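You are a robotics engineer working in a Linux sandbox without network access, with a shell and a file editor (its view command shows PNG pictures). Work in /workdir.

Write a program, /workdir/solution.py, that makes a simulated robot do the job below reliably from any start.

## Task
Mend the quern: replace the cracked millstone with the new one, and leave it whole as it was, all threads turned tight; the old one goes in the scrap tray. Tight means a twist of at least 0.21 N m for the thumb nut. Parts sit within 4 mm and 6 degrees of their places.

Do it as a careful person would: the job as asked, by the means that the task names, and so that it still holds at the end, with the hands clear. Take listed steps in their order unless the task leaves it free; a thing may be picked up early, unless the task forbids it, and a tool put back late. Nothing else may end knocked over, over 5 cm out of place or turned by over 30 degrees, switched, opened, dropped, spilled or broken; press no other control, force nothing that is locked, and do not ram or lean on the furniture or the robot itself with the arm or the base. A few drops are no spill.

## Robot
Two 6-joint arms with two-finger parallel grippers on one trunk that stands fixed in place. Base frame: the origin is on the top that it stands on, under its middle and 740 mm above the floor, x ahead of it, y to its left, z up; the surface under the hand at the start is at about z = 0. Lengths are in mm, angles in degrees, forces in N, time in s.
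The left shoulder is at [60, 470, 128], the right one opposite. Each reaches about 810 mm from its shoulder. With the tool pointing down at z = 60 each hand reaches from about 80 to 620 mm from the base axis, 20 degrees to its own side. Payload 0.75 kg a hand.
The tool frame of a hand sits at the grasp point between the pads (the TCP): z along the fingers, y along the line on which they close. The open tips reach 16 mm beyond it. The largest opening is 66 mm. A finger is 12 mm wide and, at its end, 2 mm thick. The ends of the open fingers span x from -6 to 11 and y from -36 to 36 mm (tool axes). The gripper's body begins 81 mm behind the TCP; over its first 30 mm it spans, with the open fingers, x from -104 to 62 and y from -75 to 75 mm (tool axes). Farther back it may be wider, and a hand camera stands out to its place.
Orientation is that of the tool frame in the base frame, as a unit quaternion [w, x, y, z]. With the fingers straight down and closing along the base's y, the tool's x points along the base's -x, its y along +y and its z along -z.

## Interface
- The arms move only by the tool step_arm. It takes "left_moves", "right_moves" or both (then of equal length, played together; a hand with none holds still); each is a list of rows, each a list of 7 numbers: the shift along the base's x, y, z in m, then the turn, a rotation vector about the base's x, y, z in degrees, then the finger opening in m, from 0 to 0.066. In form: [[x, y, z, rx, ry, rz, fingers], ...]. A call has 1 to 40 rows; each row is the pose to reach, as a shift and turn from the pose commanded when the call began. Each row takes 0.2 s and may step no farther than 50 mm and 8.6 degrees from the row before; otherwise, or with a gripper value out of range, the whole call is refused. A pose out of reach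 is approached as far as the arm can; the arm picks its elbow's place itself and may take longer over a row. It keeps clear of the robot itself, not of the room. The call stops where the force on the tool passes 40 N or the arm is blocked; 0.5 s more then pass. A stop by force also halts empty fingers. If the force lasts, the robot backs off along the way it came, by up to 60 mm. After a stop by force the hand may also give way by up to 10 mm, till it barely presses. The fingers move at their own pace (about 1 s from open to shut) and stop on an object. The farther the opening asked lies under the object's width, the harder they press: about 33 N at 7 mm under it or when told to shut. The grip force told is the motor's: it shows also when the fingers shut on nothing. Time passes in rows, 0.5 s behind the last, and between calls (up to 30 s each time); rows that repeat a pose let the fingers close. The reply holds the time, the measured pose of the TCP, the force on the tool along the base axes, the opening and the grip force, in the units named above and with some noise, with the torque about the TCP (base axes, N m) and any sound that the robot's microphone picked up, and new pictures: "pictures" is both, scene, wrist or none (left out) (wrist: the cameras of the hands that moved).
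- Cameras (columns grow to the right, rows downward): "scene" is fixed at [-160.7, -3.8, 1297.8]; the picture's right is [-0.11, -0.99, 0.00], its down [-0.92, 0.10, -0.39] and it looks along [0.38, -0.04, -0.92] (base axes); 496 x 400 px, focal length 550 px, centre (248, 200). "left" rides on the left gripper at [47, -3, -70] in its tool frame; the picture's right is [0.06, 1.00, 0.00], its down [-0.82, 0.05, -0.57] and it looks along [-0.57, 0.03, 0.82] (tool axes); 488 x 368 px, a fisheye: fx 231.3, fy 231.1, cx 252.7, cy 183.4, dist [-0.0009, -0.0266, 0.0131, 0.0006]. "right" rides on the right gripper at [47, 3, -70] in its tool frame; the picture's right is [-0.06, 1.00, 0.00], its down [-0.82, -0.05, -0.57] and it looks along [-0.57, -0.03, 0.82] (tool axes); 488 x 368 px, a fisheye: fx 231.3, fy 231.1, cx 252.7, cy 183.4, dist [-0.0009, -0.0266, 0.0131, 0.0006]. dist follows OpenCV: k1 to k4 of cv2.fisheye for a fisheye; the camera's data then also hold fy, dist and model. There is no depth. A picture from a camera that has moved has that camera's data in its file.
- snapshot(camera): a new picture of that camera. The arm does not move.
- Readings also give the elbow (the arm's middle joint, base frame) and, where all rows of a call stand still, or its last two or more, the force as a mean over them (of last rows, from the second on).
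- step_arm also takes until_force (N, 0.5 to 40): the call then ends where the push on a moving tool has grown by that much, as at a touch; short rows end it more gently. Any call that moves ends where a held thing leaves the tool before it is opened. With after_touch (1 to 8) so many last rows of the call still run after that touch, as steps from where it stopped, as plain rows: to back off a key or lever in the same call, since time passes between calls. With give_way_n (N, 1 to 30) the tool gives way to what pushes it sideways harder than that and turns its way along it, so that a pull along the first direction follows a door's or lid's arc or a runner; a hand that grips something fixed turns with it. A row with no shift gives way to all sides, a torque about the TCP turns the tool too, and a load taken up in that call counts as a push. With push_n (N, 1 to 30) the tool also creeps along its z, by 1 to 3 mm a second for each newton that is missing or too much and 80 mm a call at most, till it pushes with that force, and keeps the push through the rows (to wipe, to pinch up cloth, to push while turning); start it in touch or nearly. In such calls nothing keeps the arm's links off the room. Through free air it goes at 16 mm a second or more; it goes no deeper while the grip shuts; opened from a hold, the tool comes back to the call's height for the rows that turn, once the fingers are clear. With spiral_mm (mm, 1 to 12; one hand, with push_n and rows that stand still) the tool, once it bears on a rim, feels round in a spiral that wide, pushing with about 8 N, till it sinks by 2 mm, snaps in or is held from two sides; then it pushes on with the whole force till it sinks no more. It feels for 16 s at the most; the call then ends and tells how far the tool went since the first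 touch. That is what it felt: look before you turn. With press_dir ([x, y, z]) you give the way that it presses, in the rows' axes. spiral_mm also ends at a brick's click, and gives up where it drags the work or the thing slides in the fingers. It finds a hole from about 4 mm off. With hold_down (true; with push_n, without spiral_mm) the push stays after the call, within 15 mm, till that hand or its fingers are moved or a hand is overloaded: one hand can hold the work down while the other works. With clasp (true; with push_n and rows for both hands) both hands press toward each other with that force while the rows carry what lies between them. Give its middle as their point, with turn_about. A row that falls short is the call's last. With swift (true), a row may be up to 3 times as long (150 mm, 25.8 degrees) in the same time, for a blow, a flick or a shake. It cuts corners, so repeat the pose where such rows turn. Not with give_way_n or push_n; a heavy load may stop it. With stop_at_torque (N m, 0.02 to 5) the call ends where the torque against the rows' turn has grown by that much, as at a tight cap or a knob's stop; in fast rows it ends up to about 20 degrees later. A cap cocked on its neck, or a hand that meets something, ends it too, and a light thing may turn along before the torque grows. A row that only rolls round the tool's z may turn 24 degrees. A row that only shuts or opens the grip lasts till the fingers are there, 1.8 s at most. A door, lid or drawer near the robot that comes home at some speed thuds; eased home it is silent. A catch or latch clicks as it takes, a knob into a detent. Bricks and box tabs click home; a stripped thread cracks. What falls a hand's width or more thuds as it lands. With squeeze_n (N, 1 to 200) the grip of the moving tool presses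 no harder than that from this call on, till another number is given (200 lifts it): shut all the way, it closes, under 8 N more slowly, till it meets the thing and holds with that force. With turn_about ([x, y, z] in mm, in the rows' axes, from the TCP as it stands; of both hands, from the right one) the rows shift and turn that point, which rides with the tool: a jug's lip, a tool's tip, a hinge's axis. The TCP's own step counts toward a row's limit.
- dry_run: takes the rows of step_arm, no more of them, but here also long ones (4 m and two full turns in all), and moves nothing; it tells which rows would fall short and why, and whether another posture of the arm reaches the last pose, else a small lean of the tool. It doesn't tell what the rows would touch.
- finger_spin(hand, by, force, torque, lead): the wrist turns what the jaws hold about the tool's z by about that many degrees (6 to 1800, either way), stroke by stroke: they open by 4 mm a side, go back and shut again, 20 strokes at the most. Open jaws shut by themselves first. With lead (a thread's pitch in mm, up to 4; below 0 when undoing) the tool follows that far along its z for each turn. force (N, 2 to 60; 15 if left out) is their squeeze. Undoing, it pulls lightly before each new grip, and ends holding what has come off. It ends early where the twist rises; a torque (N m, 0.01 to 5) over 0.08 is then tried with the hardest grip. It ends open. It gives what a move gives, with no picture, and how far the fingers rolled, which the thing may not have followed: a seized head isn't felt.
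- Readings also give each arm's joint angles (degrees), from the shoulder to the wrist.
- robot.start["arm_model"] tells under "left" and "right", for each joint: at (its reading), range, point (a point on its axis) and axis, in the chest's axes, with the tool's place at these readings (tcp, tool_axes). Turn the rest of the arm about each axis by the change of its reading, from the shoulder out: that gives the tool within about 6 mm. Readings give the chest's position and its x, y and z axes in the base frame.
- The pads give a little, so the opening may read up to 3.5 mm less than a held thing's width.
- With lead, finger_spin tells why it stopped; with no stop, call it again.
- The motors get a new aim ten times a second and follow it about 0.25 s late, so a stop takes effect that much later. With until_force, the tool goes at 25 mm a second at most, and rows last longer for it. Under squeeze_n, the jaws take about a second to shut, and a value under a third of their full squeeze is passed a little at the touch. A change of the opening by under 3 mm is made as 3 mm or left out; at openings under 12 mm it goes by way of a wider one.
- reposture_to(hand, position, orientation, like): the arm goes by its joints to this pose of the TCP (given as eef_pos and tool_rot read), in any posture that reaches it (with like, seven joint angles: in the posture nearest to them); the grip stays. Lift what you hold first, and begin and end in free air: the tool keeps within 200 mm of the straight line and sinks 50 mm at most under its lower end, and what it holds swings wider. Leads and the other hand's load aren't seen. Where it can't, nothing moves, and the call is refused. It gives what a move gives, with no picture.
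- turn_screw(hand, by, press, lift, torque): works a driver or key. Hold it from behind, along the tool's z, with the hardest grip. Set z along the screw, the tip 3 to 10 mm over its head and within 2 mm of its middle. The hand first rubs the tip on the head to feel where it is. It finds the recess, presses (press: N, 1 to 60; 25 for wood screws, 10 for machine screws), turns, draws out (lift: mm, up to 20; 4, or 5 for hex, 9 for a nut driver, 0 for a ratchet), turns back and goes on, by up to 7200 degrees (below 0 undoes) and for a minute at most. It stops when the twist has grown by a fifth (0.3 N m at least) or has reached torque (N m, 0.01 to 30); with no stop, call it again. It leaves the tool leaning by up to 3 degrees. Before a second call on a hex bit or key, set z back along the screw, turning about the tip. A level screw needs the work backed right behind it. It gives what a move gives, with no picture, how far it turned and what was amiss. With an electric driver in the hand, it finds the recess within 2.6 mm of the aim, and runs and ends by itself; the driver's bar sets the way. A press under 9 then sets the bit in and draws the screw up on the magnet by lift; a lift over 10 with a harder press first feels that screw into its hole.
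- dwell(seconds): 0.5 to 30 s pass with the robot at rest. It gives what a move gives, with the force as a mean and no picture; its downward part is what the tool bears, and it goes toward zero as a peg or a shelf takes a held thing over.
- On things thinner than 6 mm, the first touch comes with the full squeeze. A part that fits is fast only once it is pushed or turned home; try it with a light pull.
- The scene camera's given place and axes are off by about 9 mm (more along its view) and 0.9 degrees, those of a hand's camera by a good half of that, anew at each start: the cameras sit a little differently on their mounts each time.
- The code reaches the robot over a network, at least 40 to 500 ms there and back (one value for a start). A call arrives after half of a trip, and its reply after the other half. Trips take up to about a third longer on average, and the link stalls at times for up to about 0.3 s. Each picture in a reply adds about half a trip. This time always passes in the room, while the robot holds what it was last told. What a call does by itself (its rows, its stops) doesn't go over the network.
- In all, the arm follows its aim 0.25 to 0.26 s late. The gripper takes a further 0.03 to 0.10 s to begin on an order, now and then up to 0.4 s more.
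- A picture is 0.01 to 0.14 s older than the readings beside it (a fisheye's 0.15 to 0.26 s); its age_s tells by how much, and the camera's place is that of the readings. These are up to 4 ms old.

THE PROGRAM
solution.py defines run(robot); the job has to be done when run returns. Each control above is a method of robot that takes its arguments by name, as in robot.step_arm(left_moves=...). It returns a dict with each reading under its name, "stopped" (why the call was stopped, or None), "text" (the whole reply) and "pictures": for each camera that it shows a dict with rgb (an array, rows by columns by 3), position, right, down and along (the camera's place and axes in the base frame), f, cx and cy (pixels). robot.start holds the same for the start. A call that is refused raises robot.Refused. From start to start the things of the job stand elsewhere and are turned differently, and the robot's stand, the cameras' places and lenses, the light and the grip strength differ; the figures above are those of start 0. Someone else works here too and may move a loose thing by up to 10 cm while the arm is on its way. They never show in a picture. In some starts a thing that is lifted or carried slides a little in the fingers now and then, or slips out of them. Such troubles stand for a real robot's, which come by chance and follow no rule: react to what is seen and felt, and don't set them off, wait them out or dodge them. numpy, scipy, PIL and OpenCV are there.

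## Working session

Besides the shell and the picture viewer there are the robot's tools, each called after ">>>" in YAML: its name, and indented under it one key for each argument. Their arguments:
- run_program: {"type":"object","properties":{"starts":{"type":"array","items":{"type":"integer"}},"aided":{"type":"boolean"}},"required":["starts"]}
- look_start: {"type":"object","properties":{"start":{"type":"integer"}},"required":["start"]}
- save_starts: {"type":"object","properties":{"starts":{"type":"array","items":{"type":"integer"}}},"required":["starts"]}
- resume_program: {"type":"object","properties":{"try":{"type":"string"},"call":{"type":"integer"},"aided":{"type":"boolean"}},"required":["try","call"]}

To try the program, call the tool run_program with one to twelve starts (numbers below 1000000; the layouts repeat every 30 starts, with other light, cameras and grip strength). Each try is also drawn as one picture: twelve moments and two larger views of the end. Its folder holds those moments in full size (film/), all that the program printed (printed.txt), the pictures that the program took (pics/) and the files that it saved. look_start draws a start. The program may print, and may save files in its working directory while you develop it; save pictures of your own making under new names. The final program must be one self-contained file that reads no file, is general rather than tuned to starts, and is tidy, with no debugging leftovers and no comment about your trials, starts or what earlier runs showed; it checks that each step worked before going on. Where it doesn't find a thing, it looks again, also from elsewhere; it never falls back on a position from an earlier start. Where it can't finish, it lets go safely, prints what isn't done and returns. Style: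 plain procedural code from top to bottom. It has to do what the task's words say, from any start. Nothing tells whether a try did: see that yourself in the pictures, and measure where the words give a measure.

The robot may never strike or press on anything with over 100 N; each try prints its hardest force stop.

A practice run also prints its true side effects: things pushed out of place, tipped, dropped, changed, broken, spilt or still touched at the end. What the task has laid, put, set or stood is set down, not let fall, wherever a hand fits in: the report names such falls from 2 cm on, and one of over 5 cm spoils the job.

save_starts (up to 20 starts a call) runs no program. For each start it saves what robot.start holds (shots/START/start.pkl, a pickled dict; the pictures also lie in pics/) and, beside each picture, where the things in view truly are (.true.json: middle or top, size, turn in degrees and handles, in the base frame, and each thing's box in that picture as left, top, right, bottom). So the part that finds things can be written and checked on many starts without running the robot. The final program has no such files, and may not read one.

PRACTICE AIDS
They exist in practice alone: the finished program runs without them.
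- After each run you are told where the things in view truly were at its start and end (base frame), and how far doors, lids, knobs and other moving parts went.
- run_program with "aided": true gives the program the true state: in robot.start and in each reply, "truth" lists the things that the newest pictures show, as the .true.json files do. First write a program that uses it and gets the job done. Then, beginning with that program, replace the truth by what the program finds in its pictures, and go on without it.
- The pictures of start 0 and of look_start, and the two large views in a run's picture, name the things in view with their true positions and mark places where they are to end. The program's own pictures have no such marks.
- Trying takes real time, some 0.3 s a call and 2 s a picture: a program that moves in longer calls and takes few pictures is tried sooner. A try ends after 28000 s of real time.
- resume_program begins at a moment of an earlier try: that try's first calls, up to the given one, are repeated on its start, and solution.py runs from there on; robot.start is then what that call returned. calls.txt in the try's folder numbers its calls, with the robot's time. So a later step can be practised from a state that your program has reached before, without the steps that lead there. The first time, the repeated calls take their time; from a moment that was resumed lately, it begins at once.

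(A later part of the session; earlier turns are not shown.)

View /workdir/v/a.png

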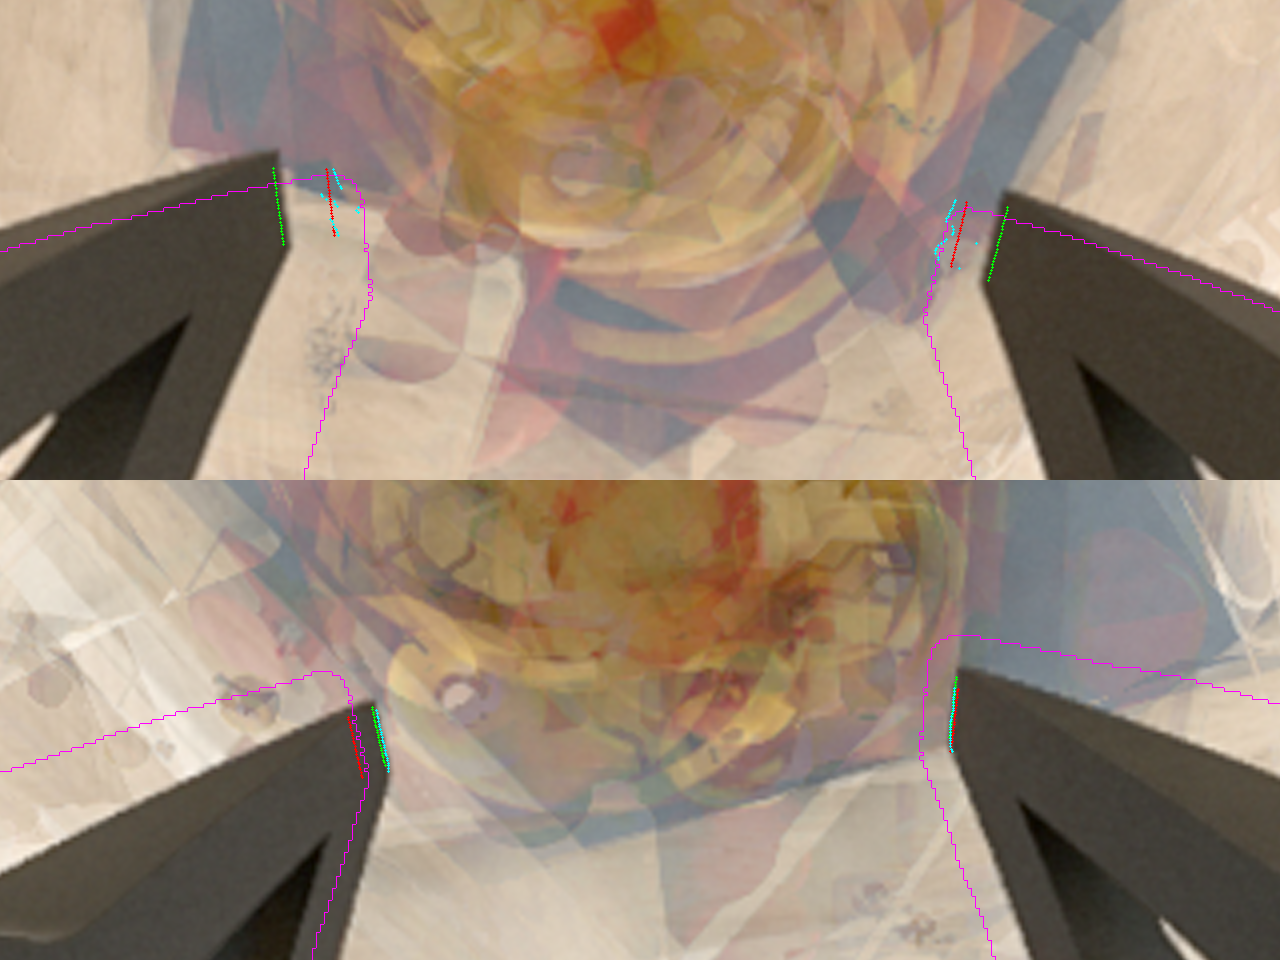

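```bash
cd /workdir; wc -l src/*.py; cat src/a_head.py src/b_pose.py src/c_motion.py
```

```text
   68 src/a_head.py
  156 src/b_pose.py
  192 src/c_motion.py
  259 src/d_vision.py
  105 src/e_calib.py
  170 src/f_parts.py
  433 src/g_hands.py
  189 src/h_job.py
 1572 total
"""Mend the quern: nut and crank off, cracked stone to the tray, new stone on, crank and nut back.

Each arm first calibrates itself on pictures of the quern. Parts are found by fitting their
outlines to the pictures. Lengths are in mm, angles in degrees, poses are 4 x 4 matrices.
"""
from contextlib import suppress
from types import SimpleNamespace

import cv2
import numpy as np
from scipy.optimize import least_squares

HANDS = ("left", "right")
OPEN, JAWS, NUT_JAWS = 66.0, 52.0, 44.0      # finger openings: widest, round a part, round the mounted nut
STROKE = 160.0                 # the wrist rolls this far to either side
SEATED, TIGHT = 0.15, 0.36     # N m: the twist that ends a stroke, and the one that the nut is given
TIP = 16.0                     # the fingers reach this far beyond the TCP
BOARD_Z = 11.0
SLIDE = 28                     # pixels that an outline is slid in a search
DOWN = np.diag([-1.0, 1.0, -1.0, 1.0])

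# Solids in a part's own frame, whose origin is the middle of its underside:
# ("box", x0, x1, y0, y1, z0, z1), ("rod", x, y, radius, z0, z1) and ("tube" or "lip", inner, outer, z0, z1).
# A "spot" (given like a rod) is a round hole in a face, a "slot" (given like a box) a square one.
BASE = [("box", -78, 78, -78, 78, 0, 26.1), ("tube", 59, 63.3, 26.1, 47), ("lip", 56.1, 64.9, 45, 53.7),
        ("rod", 0, 0, 45.9, 26.1, 54), ("rod", 0, 0, 5, 54, 125.5)]
STONE = [("rod", 0, 0, 45, 0, 23), ("rod", 0, 0, 13, 23, 48.8), ("box", -8, 8, -8, 8, 48.8, 56.8),
         ("spot", 17.3, 10, 3.5, 23.2, 23.2), ("spot", -17.3, 10, 3.5, 23.2, 23.2), ("spot", 0, -20, 3.5, 23.2, 23.2)]
CRANK = [("box", -14.8, 14.8, -14.8, 14.8, 0, 9.1), ("slot", -8.2, 8.2, -8.2, 8.2, 9.1, 9.1),
         ("box", -63, 84.6, -7.8, 7.8, 0, 8), ("rod", -63.3, 0, 18.5, 0, 14.3), ("rod", 75.3, 0, 9.7, 24, 44.1)]
NUT = [("rod", 0, 0, 14.9, 2.5, 12.4), ("spot", 0, 0, 5.2, 12.6, 12.6)]
TRAY = [("box", -67.5, 67.5, -67.5, 67.5, 0, 22)]
STONE_SEAT, CRANK_SEAT, NUT_SEAT, SPINDLE_TOP = 54.0, 103.2, 112.2, 127.0     # heights over the base's underside

# A finger, as x, y (outward from its pad) and z in the tool frame: its end and the corners of its hull.
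FINGER_END = [(8, 0, 16), (-2, 0, 16)]
FINGER_HULL = [(9, 0, 16), (-2.5, 0, 16), (9, 2, 16), (-16, 0, -70), (22, 0, -70), (22, 45, -55), (22, 34, -36)]

# Points on the open hand that have to stay clear of things: on its fingers, and on its body and camera.
FINGER_EDGES = np.vstack([(np.linspace(end, root, 14) + [0, JAWS / 2, 0]) * [1, side, 1] for side in (-1, 1)
                          for end, root in [((-6, 3, 16), (-14, 34, -36)), ((11, 3, 16), (22, 34, -36)),
                                            ((-6, 0, 16), (-16, 0, -70)), ((11, 0, 16), (22, 0, -70))]])
HAND_HULL = ([(x, y, -81) for x in np.linspace(-104, 62, 12) for y in np.linspace(-75, 75, 11)]
             + [(x, y, -55) for x in (35, 70) for y in (-20, 20)]
             + [(x, side * (y + JAWS / 2), z) for x, y, z in FINGER_HULL[3:] for side in (-1, 1)])

INWARD = 77.0                  # the first joint turns this far before the arm meets the trunk
SLACK = np.array([0.25, 1.6, 0.3, 0.1, 0.1, 0.4])    # friction band of each joint
LEAD = 4.2                     # a command that leads the shoulder by more lifts no harder
BURDEN = 415.0                 # the longest lever at which the shoulder lifts a stone with ease
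SAG = np.array([0.0, 0.1, -0.45, 0.0, 0.0, 0.0])     # bend of each joint at 300 mm of lever

# Calibration views: lean, roll, swing round the quern and distance.
VIEWPOINTS = [(0, 0, 0, 170), (0, 80, 0, 0), (0, 160, 0, 0), (32, 150, 0, 0), (30, 50, 35, 0), (38, 0, 0, 170),
              (30, -50, -35, 0), (0, -150, 0, 0), (0, -70, 0, 0), (10, 0, 0, 0)]
LOOKOUTS = [(250, 330), (170, 250), (330, 170), (220, 110)]     # where a hand looks for a lost part: x and y to its side

S = SimpleNamespace()                                # what is known in this run


class Stuck(Exception):
    """A step that could not be done."""


class Slipped(Exception):
    """The held part has left the fingers."""


# ---------------------------------------------------------------- poses and kinematics

def pose(shift=(0, 0, 0), turn=(0, 0, 0)):
    T = np.eye(4)
    T[:3, :3] = cv2.Rodrigues(np.radians(np.array(turn, float)))[0]
    T[:3, 3] = shift
    return T


def step(v):
    return pose(v[:3], v[3:])


def up(z):
    return pose((0, 0, z))


def spin(angle):
    return pose(turn=(0, 0, angle))


def inv(T):
    return np.linalg.inv(T)


def put(T, points):
    return np.asarray(points, float) @ T[:3, :3].T + T[:3, 3]


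def rotvec(R):
    v = np.array([R[2, 1] - R[1, 2], R[0, 2] - R[2, 0], R[1, 0] - R[0, 1]]) / 2
    sine, cosine = np.linalg.norm(v), (R[0, 0] + R[1, 1] + R[2, 2] - 1) / 2
    if cosine < -0.9:
        return np.degrees(cv2.Rodrigues(R[:3, :3].copy())[0].ravel())
    return np.degrees(v * (np.arctan2(sine, cosine) / sine if sine > 1e-9 else 1.0))


def gap(A, B):
    """Shift and turn, in the outer frame, that take pose B to pose A."""
    return np.r_[A[:3, 3] - B[:3, 3], rotvec(A[:3, :3] @ B[:3, :3].T)]


def moved(T, v):
    M = pose(turn=v[3:]) @ T
    M[:3, 3] = T[:3, 3] + v[:3]
    return M


def wrap(angle, period=360.0):
    return (angle + period / 2) % period - period / 2


def yaw_of(T):
    return np.degrees(np.arctan2(T[1, 0], T[0, 0]))


def tilt_of(T):
    return np.degrees(np.arccos(np.clip(T[2, 2], -1, 1)))


def apart(A, B):
    return np.hypot(*(A[:2, 3] - B[:2, 3]))


def forward(arm, q):
    """Tool pose and Jacobian (per degree) at the joint angles q."""
    T, axes, points = np.eye(4), [], []
    for axis, point, angle in zip(arm.axes, arm.points, q - arm.zero):
        axes.append(T[:3, :3] @ axis)
        points.append(put(T, point))
        joint = pose(turn=axis * angle)
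        joint[:3, 3] = point - joint[:3, :3] @ point
        T = T @ joint
    T = T @ arm.tool
    return T, np.c_[np.radians(np.cross(axes, T[:3, 3] - np.array(points))), axes].T


def inverse(arm, T, q):
    """Joint angles near q for the tool pose T, or None."""
    for _ in range(40):
        now, J = forward(arm, q)
        change = np.linalg.solve(J.T @ J + 1e-4 * np.eye(6), J.T @ gap(T, now))
        q = q + change * min(1.0, 25.0 / (abs(change).max() + 1e-9))
        if abs(change).max() < 1e-3:
            return q if np.linalg.norm(gap(T, now)) < 0.1 else None
    return None


def bend(arm, q):
    return SAG * forward(arm, q)[1][2] / np.radians(300.0)


def lever(arm, q):
    """How far from the shoulder the weight of the loaded arm acts."""
    return abs(np.degrees(forward(arm, q)[1][2] @ [0, 1, -0.36, 0, -0.27, 0]))


def true_pose(arm, q):
    return forward(arm, q + arm.offsets + bend(arm, q))[0]


def joints_for(arm, T, spare=3.0):
    """Joint readings at which the tool truly is at T, or None if a joint has not so many degrees to spare."""
    side = np.sign(arm.points[0][1])
    q = np.array([-side * heading(arm, T), 10.0, 90.0, 0.0, 70.0, 0.0])
    q = inverse(arm, T, q)
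    if q is None:
        return None
    q = wrap(q - arm.offsets - bend(arm, q))
    margin = np.maximum([0, 5, 13, 0, 0, 0], spare)
    return q if ((q > arm.limits[:, 0] + margin) & (q < arm.limits[:, 1] - margin)).all() else None


def heading(arm, T):
    d = T[:2, 3] - arm.points[0][:2]
    return np.degrees(np.arctan2(d[1], d[0]))


def stretch(arm, T):
    return apart(T, pose(arm.points[0]))


def aim(arm, point, lean=0.0, roll=0.0):
    """Tool pose at a point: fingers down, leaning away from the shoulder, camera on the shoulder's side."""
    at = pose(point)
    return at @ spin(heading(arm, at)) @ pose(turn=(0, -lean, 0)) @ spin(roll) @ DOWN


def make_arm(hand, start):
    model, used = start["arm_model"][hand], [0, 1, 3, 4, 5, 6]
    chest = np.array(start["chest position"])
    tool = pose(np.array(model["tcp"]) + chest, rotvec(np.array(model["tool_axes"]).T))
    axes = np.array(model["axis"])[used]
    arm = SimpleNamespace(name=hand, tool=tool, axes=axes / np.linalg.norm(axes, axis=1, keepdims=True),
                          points=np.array(model["point"])[used] + chest, zero=np.array(model["at"])[used],
                          limits=np.array(model["range"])[used], offsets=np.zeros(6), slack=SLACK / 2,
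                          fingers=OPEN, load=None, held=None)
    arm.limits[0, 1] = INWARD
    read_arm(arm, start)
    arm.command = arm.q
    arm.mount = inv(arm.read) @ camera_pose(start["pictures"][hand])
    return arm


def read_arm(arm, reply):
    w, *v = np.array(reply[arm.name + "_tool_rot"], float)
    size = np.linalg.norm(v)
    arm.read = pose(reply[arm.name + "_eef_pos"], np.array(v) / size * 2 * np.degrees(np.arctan2(size, w)))
    rough = np.delete(reply[arm.name + "_joint angles"], 2)
    fine = inverse(arm, arm.read, rough)
    arm.q = rough if fine is None else fine
    arm.at = true_pose(arm, arm.q)
    arm.width = reply[arm.name + "_grip_width"]
    arm.force, arm.twist = reply[arm.name + "_wrist_force"], reply[arm.name + "_torque"][2]


# ---------------------------------------------------------------- motion

def call(control, **arguments):
    reply = getattr(S.robot, control)(**arguments)
    for arm in S.arms.values():
        read_arm(arm, reply)
        if arm.load is not None:
            arm.load.at = arm.at @ arm.held
    return reply


def lead(arm):
    """How far the command leads the joints, friction aside."""
    return arm.command - arm.q - arm.slack


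def send(arm, goals, offset=None, **options):
    """Plays joint goals, one a row, and takes up each joint's friction ahead of its move.

    The command leads the goals by offset; if none is given, by as much as it leads the joints now."""
    last, origin, rows = arm.q, forward(arm, arm.command)[0], []
    offset = lead(arm) if offset is None else offset
    offset[1] = max(offset[1], -LEAD)
    for q in goals:
        arm.slack = np.clip(arm.slack + 8 * (q - last), 0, SLACK)
        before, arm.command, last = arm.command, q + offset + arm.slack, q
        stride = np.linalg.norm(gap(forward(arm, arm.command)[0], forward(arm, before)[0]).reshape(2, 3), axis=1)
        limit = [47, 23 if np.allclose(before[:5], arm.command[:5]) else 8]
        for command in np.linspace(before, arm.command, int(max(stride / limit)) + 2)[1:]:
            change = gap(forward(arm, command)[0], origin)
            rows.append([*map(float, change / [1000, 1000, 1000, 1, 1, 1]), arm.fingers / 1000])
    reply = call("step_arm", **{arm.name + "_moves": rows}, pictures="none", **options)
    if "out of reach" in reply["text"] or "push_n" in options:
        arm.command = arm.q + offset + arm.slack
    arm.slack = np.clip(arm.slack + last - arm.q, 0, SLACK)
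    if reply["stopped"]:
        arm.command, arm.slack = arm.q - [0, 0.4, 0.2, 0, 0, 0], SLACK * [0.5, 1, 1, 0.5, 0.5, 0.5]
    return reply


def path(arm, start, end, pace):
    """Joint goals that take the tool along a straight line, easing in at the end.

    An outstretched arm goes slowly, the more so with a heavy load."""
    a, b = true_pose(arm, start)[:3, 3], true_pose(arm, end)[:3, 3]
    count, goals = int(np.linalg.norm(b - a) / pace) + 1, [start]
    for f in np.r_[np.arange(1, count), count - 0.3, count] / count:
        q = start + f * (end - start)
        straight = inverse(arm, pose(a + f * (b - a) - true_pose(arm, q)[:3, 3]) @ forward(arm, q)[0], q)
        q = q if straight is None or abs(straight - q).max() > 25 else straight
        change = forward(arm, q)[1] * (q - goals[-1])
        rate = max(0.25, (q[2] - 25) / 50) * (1 if arm.load is not None and arm.load.heavy else 4)
        pieces = max(np.linalg.norm(change[:3].sum(1)) / 32, np.linalg.norm(change[3:].sum(1)) / 6,
                     *abs(q - goals[-1]) / np.minimum(6, [6, rate, 2 * rate, 6, 6, 6]))
        goals += list(np.linspace(goals[-1], q, int(pieces) + 2)[1:])
    return goals[1:]


def glide(arm, T, pace=25.0):
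    """Moves the tool straight to T, aiming anew after each stretch. Returns the last reply."""
    end = joints_for(arm, T, 1)
    if end is None:
        raise Stuck(f"the {arm.name} arm does not reach {np.round(T[:3, 3])}")
    for _ in range(12):
        goals = path(arm, arm.q, end, pace)
        reply = send(arm, goals if len(goals) <= 24 else goals[:18])
        if arm.load is not None:
            check_load(arm)
        if reply["stopped"] or len(goals) <= 24:
            break
    return reply


def settle(arm, T, across=0.6, along=1.0, tries=8):
    """Creeps to T, sparing the sticky shoulder and elbow where it can. Tells whether it got there."""
    weight, free = 1 / np.array([across, across, along, 0.7, 0.7, 0.7]), lead(arm)
    for left in range(tries, -1, -1):
        error = gap(T, arm.at) * weight
        if max(np.hypot(*error[:2]), abs(error[2]), np.hypot(*error[3:5]), abs(error[5])) < 1:
            return True
        if arm.force[2] > 9:
            send(arm, [arm.q] * 2, offset=free)
            break
        if left:
            J, options = forward(arm, arm.q)[1] * weight[:, None], []
            for moving in ([1, 1, 1, 1, 1, 1], [1, 0, 1, 1, 1, 1], [1, 1, 0, 1, 1, 1], [1, 0, 0, 1, 1, 1]):
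                change = np.linalg.lstsq(J * moving, error, rcond=None)[0]
                options.append((np.sum((error - J @ change) ** 2) + 0.3 * (moving[1] + moving[2]), change))
            change = 0.85 * min(options, key=lambda option: option[0])[1]
            change *= min(1, 8 / abs(change).max())
            count = 2 + int(np.linalg.norm(gap(T, arm.at)) / 5)
            send(arm, [arm.q + change * k / count for k in range(1, count + 1)])
    return False


def roll(arm, angle, pace=20.0, **options):
    """Turns the wrist alone; a positive angle is counter-clockwise from above."""
    turn = angle * np.sign(forward(arm, arm.q)[1][5, 5]) * np.eye(6)[5]
    calls = int(abs(angle) / 170) + 1
    for _ in range(calls):
        count = int(abs(angle) / calls / pace) + 1
        reply = send(arm, [arm.q + turn * k / count / calls for k in range(1, count + 1)], **options)
        if reply["stopped"]:
            break
    return reply


def rolled(arm):
    """How far the wrist stands from its middle, counter-clockwise from above."""
    return arm.q[5] * np.sign(forward(arm, arm.q)[1][5, 5])


def grip(arm, opening, squeeze=200):
    """Opens or shuts the fingers where the hand stands. Returns their width."""
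    arm.fingers = opening
    send(arm, [arm.q] * 2, squeeze_n=squeeze)
    return arm.width


def photo(arm=None):
    """A new view from a hand's camera, or from the scene camera."""
    call("dwell", seconds=0.5)
    camera = arm.name if arm else "scene"
    return make_view(S.robot.snapshot(camera=camera)["pictures"][camera], arm)


def leaned(arm, T):
    """The pose T, leaning away from the shoulder or toward the trunk as far as the arm needs to reach it."""
    outward, aside = spin(heading(arm, T))[:3, :2].T * [[-np.sign(arm.points[0][1])], [-1]]
    for lean in range(0, 40, 3):
        for axis in (aside, outward, (aside + outward) / np.sqrt(2)):
            if joints_for(arm, up(5) @ moved(T, np.r_[0, 0, 0, lean * axis])) is not None:
                return moved(T, np.r_[0, 0, 0, lean * axis])
    return T


def draw_in(arm):
    """Swings a stone in by the wrist, at its height, where it is too far out for the shoulder to lift."""
    goals = [arm.q]
    while lever(arm, goals[-1]) > BURDEN and len(goals) < 25:
        rise = forward(arm, goals[-1])[1][2]
        goals.append(goals[-1] + [0, 0, -2 * rise[4] / rise[2], 0, 2, 0])
    if len(goals) > 1:
        send(arm, goals[1:])
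        check_load(arm)


def travel(arm, T, pace=28.0):
    """Takes the tool, and what it holds, to T over whatever stands between; after a stop it rises again."""
    for _ in range(6):
        line = np.linspace(arm.at[:2, 3], T[:2, 3], 30)
        if np.linalg.norm(line[0] - line[-1]) > 12:
            near = np.linalg.norm(line - S.base.at[:2, 3], axis=1).min() < (250 if arm.load is S.crank else 170)
            top = BOARD_Z + (65 if not near else CRANK_SEAT + 49 if S.crank.mounted else SPINDLE_TOP)
            height = top + 14 + (TIP if arm.load is None else arm.load.grasp.hang + 8 * arm.load.heavy)
            if arm.at[2, 3] < height - 6:
                glide(arm, leaned(arm, up(height + 2 - arm.at[2, 3]) @ arm.at), pace)
                continue
            if arm.load is not None and arm.load.heavy and stretch(arm, T) < stretch(arm, arm.at) - 30:
                draw_in(arm)
            if T[2, 3] < height - 3 and glide(arm, leaned(arm, up(height - T[2, 3]) @ T), pace)["stopped"]:
                continue
        if not glide(arm, T, pace if T[2, 3] > arm.at[2, 3] - 20 else 15)["stopped"]:
            return
    raise Stuck(f"the {arm.name} arm's way is blocked")


def rest_pose(arm):
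    """A pose beside the board; the farther to that side the scene camera stands, the farther out."""
    side = np.sign(arm.points[0][1])
    out = np.clip(480 + (side * S.eye[1] - 400) * 480 / S.eye[2], 440, 620)
    return aim(arm, (290 - 0.3 * (out - 440), side * out, 250))


def withdraw(arm):
    """Takes a hand up and out to its side, clear of the work and of the scene camera's view."""
    if apart(arm.at, rest_pose(arm)) > 40:
        if arm.at[2, 3] < 200:
            glide(arm, leaned(arm, up(205 - arm.at[2, 3]) @ arm.at))
        glide(arm, rest_pose(arm), 32)


def align_command(arm):
    """Sets the arm's commanded pose anew, so that the program knows it exactly."""
    T = forward(arm, arm.command)[0]
    turn = np.radians(rotvec(T[:3, :3]))
    half = np.linalg.norm(turn) / 2
    with suppress(S.robot.Refused):
        call("reposture_to", hand=arm.name, position=T[:3, 3].tolist(),
             orientation=[float(np.cos(half)), *(np.sin(half) / 2 / half * turn).tolist()])
```

```bash
cd /workdir; cat src/d_vision.py src/e_calib.py; cat t16.py t17.py
```

```text
# ---------------------------------------------------------------- cameras and outlines

def camera_pose(picture):
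    return pose(picture["position"], rotvec(np.array([picture["right"], picture["down"], picture["along"]]).T))


def project(lens, P):
    """Pixels of points given in the camera's frame."""
    r = np.hypot(P[..., 0], P[..., 1]) + 1e-9
    if lens.get("model") == "fisheye":
        angle = np.arctan2(r, P[..., 2])
        scale = angle * np.polyval([*lens["dist"][::-1], 1.0], angle ** 2) / r
    else:
        scale = 1 / np.maximum(P[..., 2], 1.0)
    return P[..., :2] * scale[..., None] * [lens["f"], lens.get("fy", lens["f"])] + [lens["cx"], lens["cy"]]


def ray(lens, pixel):
    v = (np.asarray(pixel, float) - [lens["cx"], lens["cy"]]) / [lens["f"], lens.get("fy", lens["f"])]
    r = np.hypot(v[..., 0], v[..., 1]) + 1e-9
    angle = np.arctan(r)
    if lens.get("model") == "fisheye":
        for _ in range(8):
            angle = r / np.polyval([*lens["dist"][::-1], 1.0], angle ** 2)
    return np.concatenate([v * (np.sin(angle) / r)[..., None], np.cos(angle)[..., None]], -1)


def make_view(picture, arm=None):
    """A picture with its camera's pose, a colour-stressed copy and the mask of its usable pixels."""
    rgb = np.asarray(picture["rgb"], np.float32)
    grey = rgb.mean(2, keepdims=True)
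    view = SimpleNamespace(lens=picture, rgb=rgb, vivid=cv2.GaussianBlur(2 * rgb - grey, (0, 0), 0.7), arm=arm,
                           clear=np.zeros(rgb.shape[:2], np.uint8))
    view.clear[3:-3, 3:-3] = 1
    if arm is None:
        view.at = S.scene_fix @ camera_pose(picture)
        return view
    view.q, view.at = arm.q, arm.at @ arm.mount
    rows, columns = np.indices(view.clear.shape)
    view.clear[np.hypot(columns - picture["cx"], rows - picture["cy"]) > 238] = 0
    for side in (-1, 1):
        P = (np.array(FINGER_HULL, float) + [0, arm.width / 2, 0]) * [1, side, 1] - arm.mount[:3, 3]
        ring = P[cv2.convexHull(np.float32(P[:, 1:] / P[:, :1]), returnPoints=False).ravel()] @ arm.mount[:3, :3]
        border = np.int32(project(picture, np.linspace(ring, np.roll(ring, -1, 0), 12, axis=1).reshape(-1, 3)))
        cv2.fillPoly(view.clear, [border], 0)
        cv2.polylines(view.clear, [border], True, 0, 7)
    return view


def usable(view, pixels):
    p = np.round(pixels).astype(int)
    return view.clear[p[..., 1].clip(0, view.clear.shape[0] - 1), p[..., 0].clip(0, view.clear.shape[1] - 1)] > 0


def circle(x, y, radius, z, count):
    a = np.arange(count) * 2 * np.pi / count
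    return np.c_[x + radius * np.cos(a), y + radius * np.sin(a), np.full(count, z)], np.c_[-np.sin(a), np.cos(a), 0 * a]


def segment(a, b, count):
    a, b = np.array(a, float), np.array(b, float)
    return a + (b - a) * (np.arange(count)[:, None] + 0.5) / count, np.tile((b - a) / np.linalg.norm(b - a), (count, 1))


def edges(solid, eye):
    """Points and directions along the edges and silhouettes of a solid."""
    kind, z0, z1 = solid[0], solid[-2], solid[-1]
    if kind in ("box", "slot"):
        x0, x1, y0, y1 = solid[1:5]
        corners, found = [(x0, y0), (x1, y0), (x1, y1), (x0, y1)], []
        for a, b in zip(corners, corners[1:] + corners[:1]):
            count = 3 + 5 * round(np.hypot(a[0] - b[0], a[1] - b[1]) / 20)
            found.append(segment((*a, z1), (*b, z1), count))
            if kind == "box":
                found += [segment((*a, z0), (*b, z0), count), segment((*a, z0), (*a, z1), 3)]
        return found
    if kind == "lip":
        P, along = circle(0, 0, (solid[1] + solid[2]) / 2, (z0 + z1) / 2, 60)
        out = np.cross(along, P - eye)
        out *= (solid[2] - solid[1]) / 2 / np.linalg.norm(out, axis=1, keepdims=True)
        return [(P + out, along), (P - out, along)]
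    if kind == "spot":
        return [circle(*solid[1:5], 12)]
    x, y, radius = solid[1:4] if kind == "rod" else (0, 0, solid[2])
    found = [circle(x, y, radius, z, 60 if radius > 25 else 28) for z in ((z0, z1) if kind == "rod" else (z0,))]
    for side in (-1, 1):
        a = np.arctan2(eye[1] - y, eye[0] - x) + side * np.arccos(min(1, radius / np.hypot(eye[0] - x, eye[1] - y)))
        rim = x + radius * np.cos(a), y + radius * np.sin(a)
        found.append(segment((*rim, z0), (*rim, z1), 6))
    return found


def between(start, d, low, high):
    d = np.where(abs(d) < 1e-9, 1e-9, d)
    return np.minimum((low - start) / d, (high - start) / d), np.maximum((low - start) / d, (high - start) / d)


def within(start, d, radius):
    a, b = (d[:, :2] ** 2).sum(1) + 1e-12, d[:, :2] @ start[:2]
    square = b * b - a * (start[:2] @ start[:2] - radius ** 2)
    root = np.sqrt(np.maximum(square, 0))
    return np.where(square > 0, (-b - root) / a, 9), np.where(square > 0, (-b + root) / a, 9)


def hidden(solids, eye, P):
    """Which points lie behind one of the solids, seen from the eye."""
    d, hit = P - eye, np.zeros(len(P), bool)
    for solid in solids:
        kind = solid[0]
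        skin = 1.5 if kind == "lip" else 0.3
        spans = [between(eye[2], d[:, 2], solid[-2] + skin, solid[-1] - skin)]
        if kind == "box":
            spans += [between(eye[k], d[:, k], solid[1 + 2 * k] + skin, solid[2 + 2 * k] - skin) for k in (0, 1)]
        elif kind == "rod":
            spans.append(within(eye - [solid[1], solid[2], 0], d, solid[3] - skin))
        elif kind in ("spot", "slot"):
            continue
        else:
            spans.append(within(eye, d, solid[2] - skin))
        enter, leave = np.max(spans, 0)[0].clip(0), np.min(spans, 0)[1].clip(None, 1)
        through = enter < leave
        if kind in ("tube", "lip"):
            hole = within(eye, d, solid[1] + skin)
            through &= (enter < hole[0]) | (leave > hole[1])
        hit |= through
    return hit


def outline(view, solids, T, others=()):
    """Visible edge points of a part at the pose T: in the part's frame, as pixels, and their normals."""
    to_camera = inv(view.at) @ T
    eye = inv(to_camera)[:3, 3]
    found = [edge for solid in solids for edge in edges(solid, eye)]
    P, along = np.vstack([e[0] for e in found]), np.vstack([e[1] for e in found])
    seen = ~hidden(solids, eye, P)
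    for other, place in others:
        seen &= ~hidden(other, put(inv(place) @ T, eye), put(inv(place) @ T, P))
    return (P[seen], *pixels_and_normals(view.lens, to_camera, P[seen], along[seen]))


def pixels_and_normals(lens, to_camera, P, along):
    pixels = project(lens, put(to_camera, P))
    tangent = project(lens, put(to_camera, P + 0.1 * along)) - pixels
    return pixels, tangent[:, ::-1] * [-1, 1] / (np.linalg.norm(tangent, axis=1, keepdims=True) + 1e-12)


def nearest_edges(image, pixels, normals, reach):
    """For each pixel the picture's edge along its normal, and how much that edge counts (0 to 1)."""
    s = np.arange(-reach - 1.5, reach + 1.51, 0.5)
    line = pixels[:, None] + normals[:, None] * s[None, :, None]
    aside = (normals[:, ::-1] * [-1, 1])[:, None]
    colour = sum(cv2.remap(image, np.float32(line + k * aside), None, cv2.INTER_LINEAR, borderMode=cv2.BORDER_REPLICATE)
                 for k in (-1.2, 0, 1.2)) / 3
    slope = np.linalg.norm(colour[:, 4:] - colour[:, :-4], axis=2) / np.sqrt(colour[:, 2:-2].mean(2).clip(0) + 15)
    before, here, after, s = slope[:, :-2], slope[:, 1:-1], slope[:, 2:], s[3:-3]
    score = ((here >= before) & (here > after)) * np.minimum(here, 3 + 0.2 * here) * np.exp(-0.85 * (s / reach) ** 2)
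    pick = np.arange(len(pixels)), score.argmax(1)
    bow = np.minimum(before[pick] - 2 * here[pick] + after[pick], -1e-6)
    offset = s[pick[1]] + np.clip(0.25 * (before[pick] - after[pick]) / bow, -0.5, 0.5)
    return pixels + normals * offset[:, None], (score[pick] > 0) * np.clip((here[pick] - 0.5) / 1.5, 0, 1)


def match(view, solids, T, reach, others=()):
    """Pairs a part's visible edge points with edges in the picture."""
    P, pixels, normals = outline(view, solids, T, others)
    keep = usable(view, pixels)
    if not keep.any():
        return P[keep], pixels[keep], normals[keep], np.zeros(0)
    found, weight = nearest_edges(view.vivid, pixels[keep], normals[keep], reach)
    return P[keep], found, normals[keep], weight


def misfit(lens, to_camera, pairs):
    P, found, normals, _ = pairs
    return ((project(lens, put(to_camera, P)) - found) * normals).sum(1)


def refine(views, solids, T, spread, others=(), prior=None, reaches=(8, 6, 4, 3, 3, 2, 2)):
    """Fits a part's pose to the views. spread: how far each of its six values may be from the prior's.

    Returns the pose and the share of its visible outline that the pictures confirm."""
    prior, stiffness = T if prior is None else prior, 4 / np.array(spread, float) ** 2
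    for reach in reaches:
        pairs = [match(view, solids, T, reach, others) for view in views]
        weight = np.concatenate([p[3] for p in pairs])
        if len(weight) < 8:
            return T, 0.0
        for _ in range(3):
            errors = [np.concatenate([misfit(view.lens, inv(view.at) @ T @ step(v), p) for view, p in zip(views, pairs)])
                      for v in np.vstack([np.zeros(6), 1e-3 * np.eye(6)])]
            error, J = errors[0], (np.array(errors[1:]) - errors[0]).T / 1e-3
            w = weight / (1 + (4 * error / reach) ** 2)
            drift = gap(inv(prior) @ T, np.eye(4))
            T = T @ step(-np.linalg.solve(J.T @ (J * w[:, None]) + np.diag(stiffness),
                                          J.T @ (w * error) + stiffness * drift))
    return T, np.sum((abs(error) < 0.9) * np.minimum(1, 3 * weight)) / max(len(weight), 25)


def likeness(view, part):
    """How well each pixel has the part's colour (0 to 1)."""
    logs = np.log(cv2.GaussianBlur(view.rgb, (0, 0), 1) + 6)
    ratios = logs[..., ::2] - logs[..., 1:2]
    return np.max([np.exp(-0.5 * (((ratios - tint[:2]) / tint[2:]) ** 2).sum(2)) for tint in part.tints], 0)


def painted(view, part, T):
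    """How well the part's marks have its colour, if it is at T."""
    pixels = project(view.lens, put(inv(view.at) @ T, part.marks))
    column, row = np.round(pixels[usable(view, pixels)]).astype(int).T
    return np.percentile(likeness(view, part)[row, column], 65) if len(row) else 0.0


def evidence(view, part):
    """Padded maps: how strong the picture's edges are in eight directions, and the part's colour."""
    image = cv2.GaussianBlur(view.vivid, (0, 0), 1)
    scale = 4 * np.sqrt(image.mean(2).clip(0) + 15)
    gx, gy, maps = cv2.Sobel(image, cv2.CV_32F, 1, 0), cv2.Sobel(image, cv2.CV_32F, 0, 1), []
    for a in np.arange(8) * np.pi / 8:
        across, along = gx * np.cos(a) + gy * np.sin(a), gy * np.cos(a) - gx * np.sin(a)
        maps.append(np.clip((np.linalg.norm(across, axis=2) - np.linalg.norm(along, axis=2)) / scale, 0, 1.5))
    maps = [np.where(view.clear > 0, m, 0.15).astype(np.float32) for m in maps + [likeness(view, part)]]
    return [np.pad(cv2.GaussianBlur(m, (0, 0), 1.5), 2 * SLIDE + 1, constant_values=0.15) for m in maps]


def slide(view, maps, part, T):
    """Slides the part's outline over the picture. Returns the best score and the pose there."""
    def mean(layers, pixels):
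        corners = np.round(pixels).astype(int).clip(-SLIDE, np.array(view.clear.shape[::-1]) + SLIDE) + SLIDE + 1
        return sum(maps[k][v:v + 2 * SLIDE + 1:2, u:u + 2 * SLIDE + 1:2] for k, (u, v) in zip(layers, corners)) / len(pixels)

    P, pixels, normals = outline(view, part.solids, T)
    marks = project(view.lens, put(inv(view.at) @ T, part.marks))
    directions = np.round(np.arctan2(normals[:, 1], normals[:, 0]) / np.pi * 8).astype(int) % 8
    score = mean(directions, pixels) * (0.3 + mean([8] * len(marks), marks))
    row, column = np.unravel_index(score.argmax(), score.shape)
    middle, eye = put(T, P.mean(0)), view.at[:3, 3]
    sight = view.at[:3, :3] @ ray(view.lens, project(view.lens, put(inv(view.at), middle)) + 2 * np.array([column, row]) - SLIDE)
    if sight[2] > -0.15:
        return 0.0, T
    return score.max(), pose(eye + sight * (middle[2] - eye[2]) / sight[2] - middle) @ T


def search(view, part, guesses, spread, others=(), allowed=lambda T: True):
    """The best fit of a part near any of the guesses: its pose and how sure it is (0 to 1)."""
    maps, hits = evidence(view, part), [(0, T) for T in guesses]
    for keep in (16, 5):
        hits = sorted((slide(view, maps, part, T) for _, T in hits), key=lambda hit: -hit[0] * allowed(hit[1]))[:keep]
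    fits = [refine([view], part.solids, T, spread, others) for _, T in hits]
    return max(((T, share * min(1, 2.5 * painted(view, part, T)) * allowed(T)) for T, share in fits), key=lambda fit: fit[1])


def around(view, part, centre, radius):
    """Upright guesses that cover a square round a point, at all turns of the part."""
    spacing = 1.6 * SLIDE * np.linalg.norm(view.at[:3, 3] - centre) / view.lens["f"]
    offsets = spacing * np.arange(-int(radius / spacing + 0.5), int(radius / spacing + 0.5) + 1)
    return [pose(centre + np.array([x, y, 0]), (0, 0, yaw)) for x in offsets for y in offsets
            for yaw in np.arange(0, part.period, 15)]


# ---------------------------------------------------------------- self-calibration

def finger_pairs(arm, views, mount, reach):
    """Pairs the ends of the open fingers with edges in a blend of the views, where only they stand still."""
    blend = cv2.GaussianBlur(np.float32(np.percentile([view.rgb for view in views], 70, axis=0)), (0, 0), 0.7)
    found = [segment(*(np.array(FINGER_END) + [0, OPEN / 2, 0]) * [1, side, 1], 30) for side in (-1, 1)]
    P, along = np.vstack([e[0][3:-3] for e in found]), np.vstack([e[1][3:-3] for e in found])
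    pixels, normals = pixels_and_normals(views[0].lens, inv(mount), P, along)
    edge, weight = nearest_edges(blend, pixels, normals, reach)
    return P, edge, normals, weight


def adjust(views, fits):
    """Finds the joint offsets and camera mounts of both arms and the quern's pose that explain the views.

    fits holds for each view the quern's pose in that camera's frame."""
    arms = list(S.arms.values())
    mounts, quern = [arm.mount for arm in arms], S.base.at
    bends = [bend(view.arm, view.q) for view in views]
    spread = np.r_[np.tile([1.5, 1.5, 1.5, 3, 3, 6, 6, 6, 6, 0.5, 0.5, 0.5], 2), 50, 50, 20]

    def unpack(x):
        placed = [step(x[12 * k + 6:12 * k + 12]) @ mount for k, mount in enumerate(mounts)]
        base = quern @ pose((x[24], x[25], 0), (0, 0, x[26]))
        eyes = [forward(view.arm, view.q + x[12 * k:12 * k + 6] + sag)[0] @ placed[k]
                for view, sag in zip(views, bends) for k in [HANDS.index(view.arm.name)]]
        return placed, base, eyes

    def pose_errors(x):
        _, base, eyes = unpack(x)
        errors = [gap(eye @ fit @ up(80), base @ up(80)) * [1, 1, 1, 2, 2, 2] for eye, fit in zip(eyes, fits)]
        return np.r_[np.ravel(errors), x / spread]

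    def edge_errors(x):
        placed, base, eyes = unpack(x)
        errors = [misfit(view.lens, inv(eye) @ base, p) * p[3] for view, eye, p in zip(views, eyes, pairs)]
        errors += [misfit(own[0].lens, inv(mount), p) * p[3] for own, mount, p in zip(by_arm, placed, tips)]
        return np.r_[reach / 4 * np.arcsinh(4 / reach * np.concatenate(errors)), x / spread]

    x = least_squares(pose_errors, np.zeros(27), loss="soft_l1", max_nfev=12).x
    by_arm = [[view for view in views if view.arm is arm] for arm in arms]
    for reach in (6, 4, 2, 2):
        placed, base, eyes = unpack(x)
        for view, eye in zip(views, eyes):
            view.at = eye
        pairs = [match(view, S.whole.solids, base, reach) for view in views]
        tips = [finger_pairs(arm, own, mount, reach + 1) for arm, own, mount in zip(arms, by_arm, placed)]
        x = least_squares(edge_errors, x, max_nfev=4).x
    placed, S.base.at, eyes = unpack(x)
    for k, arm in enumerate(arms):
        arm.offsets, arm.mount = x[12 * k:12 * k + 6], placed[k]
        arm.at = true_pose(arm, arm.q)
    for view, eye in zip(views, eyes):
        view.at = eye
    return [np.mean((abs(misfit(view.lens, inv(view.at) @ S.base.at, p)) < 1) & (p[3] > 0.2)) for view, p in zip(views, pairs)]


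def viewpoint(arm, target, lean, roll, swing, distance):
    """A tool pose that points at the target from a distance, leaning at least so much."""
    for lean in np.arange(lean, 50, 3):
        T = pose(target) @ spin(swing) @ pose(-target) @ aim(arm, target, lean, roll)
        T = T @ up(-max(distance, (220 - target[2]) / -T[2, 2]))
        if joints_for(arm, T) is not None:
            return T
    return None


def find_quern():
    """The whole quern's rough pose in the scene camera's picture, and that view."""
    for _ in range(3):
        view = photo()
        guesses = around(view, S.whole, np.array([300, 0, BOARD_Z]), 190)
        T, sure = search(view, S.whole, guesses, [30, 30, 0.1, 0.1, 0.1, 10])
        if sure > 0.45:
            return T, view
    raise Stuck("the quern was not found")


def calibrate():
    """Looks at the quern from all round with each hand, and finds where the hands and the quern truly are."""
    for _ in range(3):
        S.base.at, overview = find_quern()
        rough, views, fits = S.base.at, [], []
        guesses = [rough @ pose((x, y, z), (0, 0, yaw)) for x in (-28, 0, 28) for y in (-28, 0, 28)
                   for z in (-14, 0, 14) for yaw in (-7, 0, 7)]
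        for arm in S.arms.values():
            for angles in VIEWPOINTS:
                T = viewpoint(arm, put(rough, (0, 0, 90)), *angles)
                if T is None:
                    continue
                glide(arm, T, 35)
                view = photo(arm)
                fit, sure = search(view, S.whole, guesses, [20, 20, 20, 6, 6, 8])
                if sure > 0.3:
                    views.append(view)
                    fits.append(inv(view.at) @ fit)
            withdraw(arm)
        if min(sum(view.arm is arm for view in views) for arm in S.arms.values()) >= 6:
            shares = adjust(views, fits)
            if np.sort(shares)[1] > 0.45:
                S.scene_fix = pose(S.base.at[:3, 3] - rough[:3, 3]) @ S.scene_fix
                return views, shares
    raise Stuck("the hands could not be calibrated on the quern")


"""replay calibration offline; cache the fits"""
from hx import *
import glob,io,sys
class R: f=io.StringIO()
def replay(d):
    start,lg=pickle.load(open(f'{d}/log.pkl','rb')); V=pickle.load(open(f'{d}/views.pkl','rb'))
    n0=pickle.load(open(f'{d}/ck_0.pkl','rb'))[0]
    S.robot=R; S.scene_fix=np.eye(4); make_parts(); S.arms={h:make_arm(h,start) for h in HANDS}
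    cal=[]
    for v in V:
        if v.arm is None and cal: break
        if v.arm is not None: cal.append(v)
    rough=cal[0].state['quern base'][0]; S.base.at=rough
    views=[]
    for v in cal:
        a=S.arms[v.arm.name]; a.q=v.q; a.at=true_pose(a,a.q); a.width=66; views.append(make_view(v.lens,a))
    c=f'v/fits_{d[5:]}.pkl'
    if not os.path.exists(c):
        guesses=[rough @ pose((x, y, z), (0, 0, yaw)) for x in (-28, 0, 28) for y in (-28, 0, 28) for z in (-14, 0, 14) for yaw in (-7, 0, 7)]
        pickle.dump([search(v,S.whole,guesses,[20,20,20,6,6,8]) for v in views],open(c,'wb'))
    F=pickle.load(open(c,'rb'))
    fits=[inv(v.at)@f for v,(f,s) in zip(views,F) if s>0.3]; views=[v for v,(f,s) in zip(views,F) if s>0.3]
    return views,fits,V
if __name__=='__main__':
  for d in sorted(sum([glob.glob('runs/'+p+'*') for p in sys.argv[1:]],[])):
    if not os.path.exists(d+'/views.pkl') or not os.path.exists(d+'/ck_0.pkl'): continue
    views,fits,V=replay(d); nominal={h:a.mount for h,a in S.arms.items()}
    sh=adjust(views,fits)
    print(d[5:],len(views),f'{np.sort(sh)[1]:.2f} {np.mean(sh):.2f}',*[f"{a.offsets} {gap(a.mount,nominal[h])}" for h,a in S.arms.items()],flush=True)
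from t16 import *
ims=[]
_fp=core.finger_pairs
rec=[]
def fp(arm,views,mount,reach):
    r=_fp(arm,views,mount,reach); rec.append((arm.name,views,mount,reach,r)); return r
core.finger_pairs=fp
for d in sys.argv[1:]:
    rec.clear(); views,fits,V=replay('runs/'+d); sh=adjust(views,fits); print(np.round(sh,2).tolist())
    for h in HANDS:
        rs=[r for r in rec if r[0]==h]; own=rs[0][1]
        blend=np.float32(np.percentile([v.rgb for v in own],70,axis=0)); v=copy.copy(own[0]); v.rgb=blend
        first=project(v.lens,put(inv(rs[0][2]),rs[0][4][0])); last=project(v.lens,put(inv(S.arms[h].mount),rs[0][4][0]))
        im=draw(v,[(first,(0,0,255)),(last,(0,255,0)),(rs[0][4][1],(255,255,0))],4)[4*90:4*210,4*90:4*410]
        ims.append(im); print(h,[r[2][:3,3] for r in rs],S.arms[h].mount[:3,3])
cv2.imwrite('v/a.png',np.vstack(ims))
```

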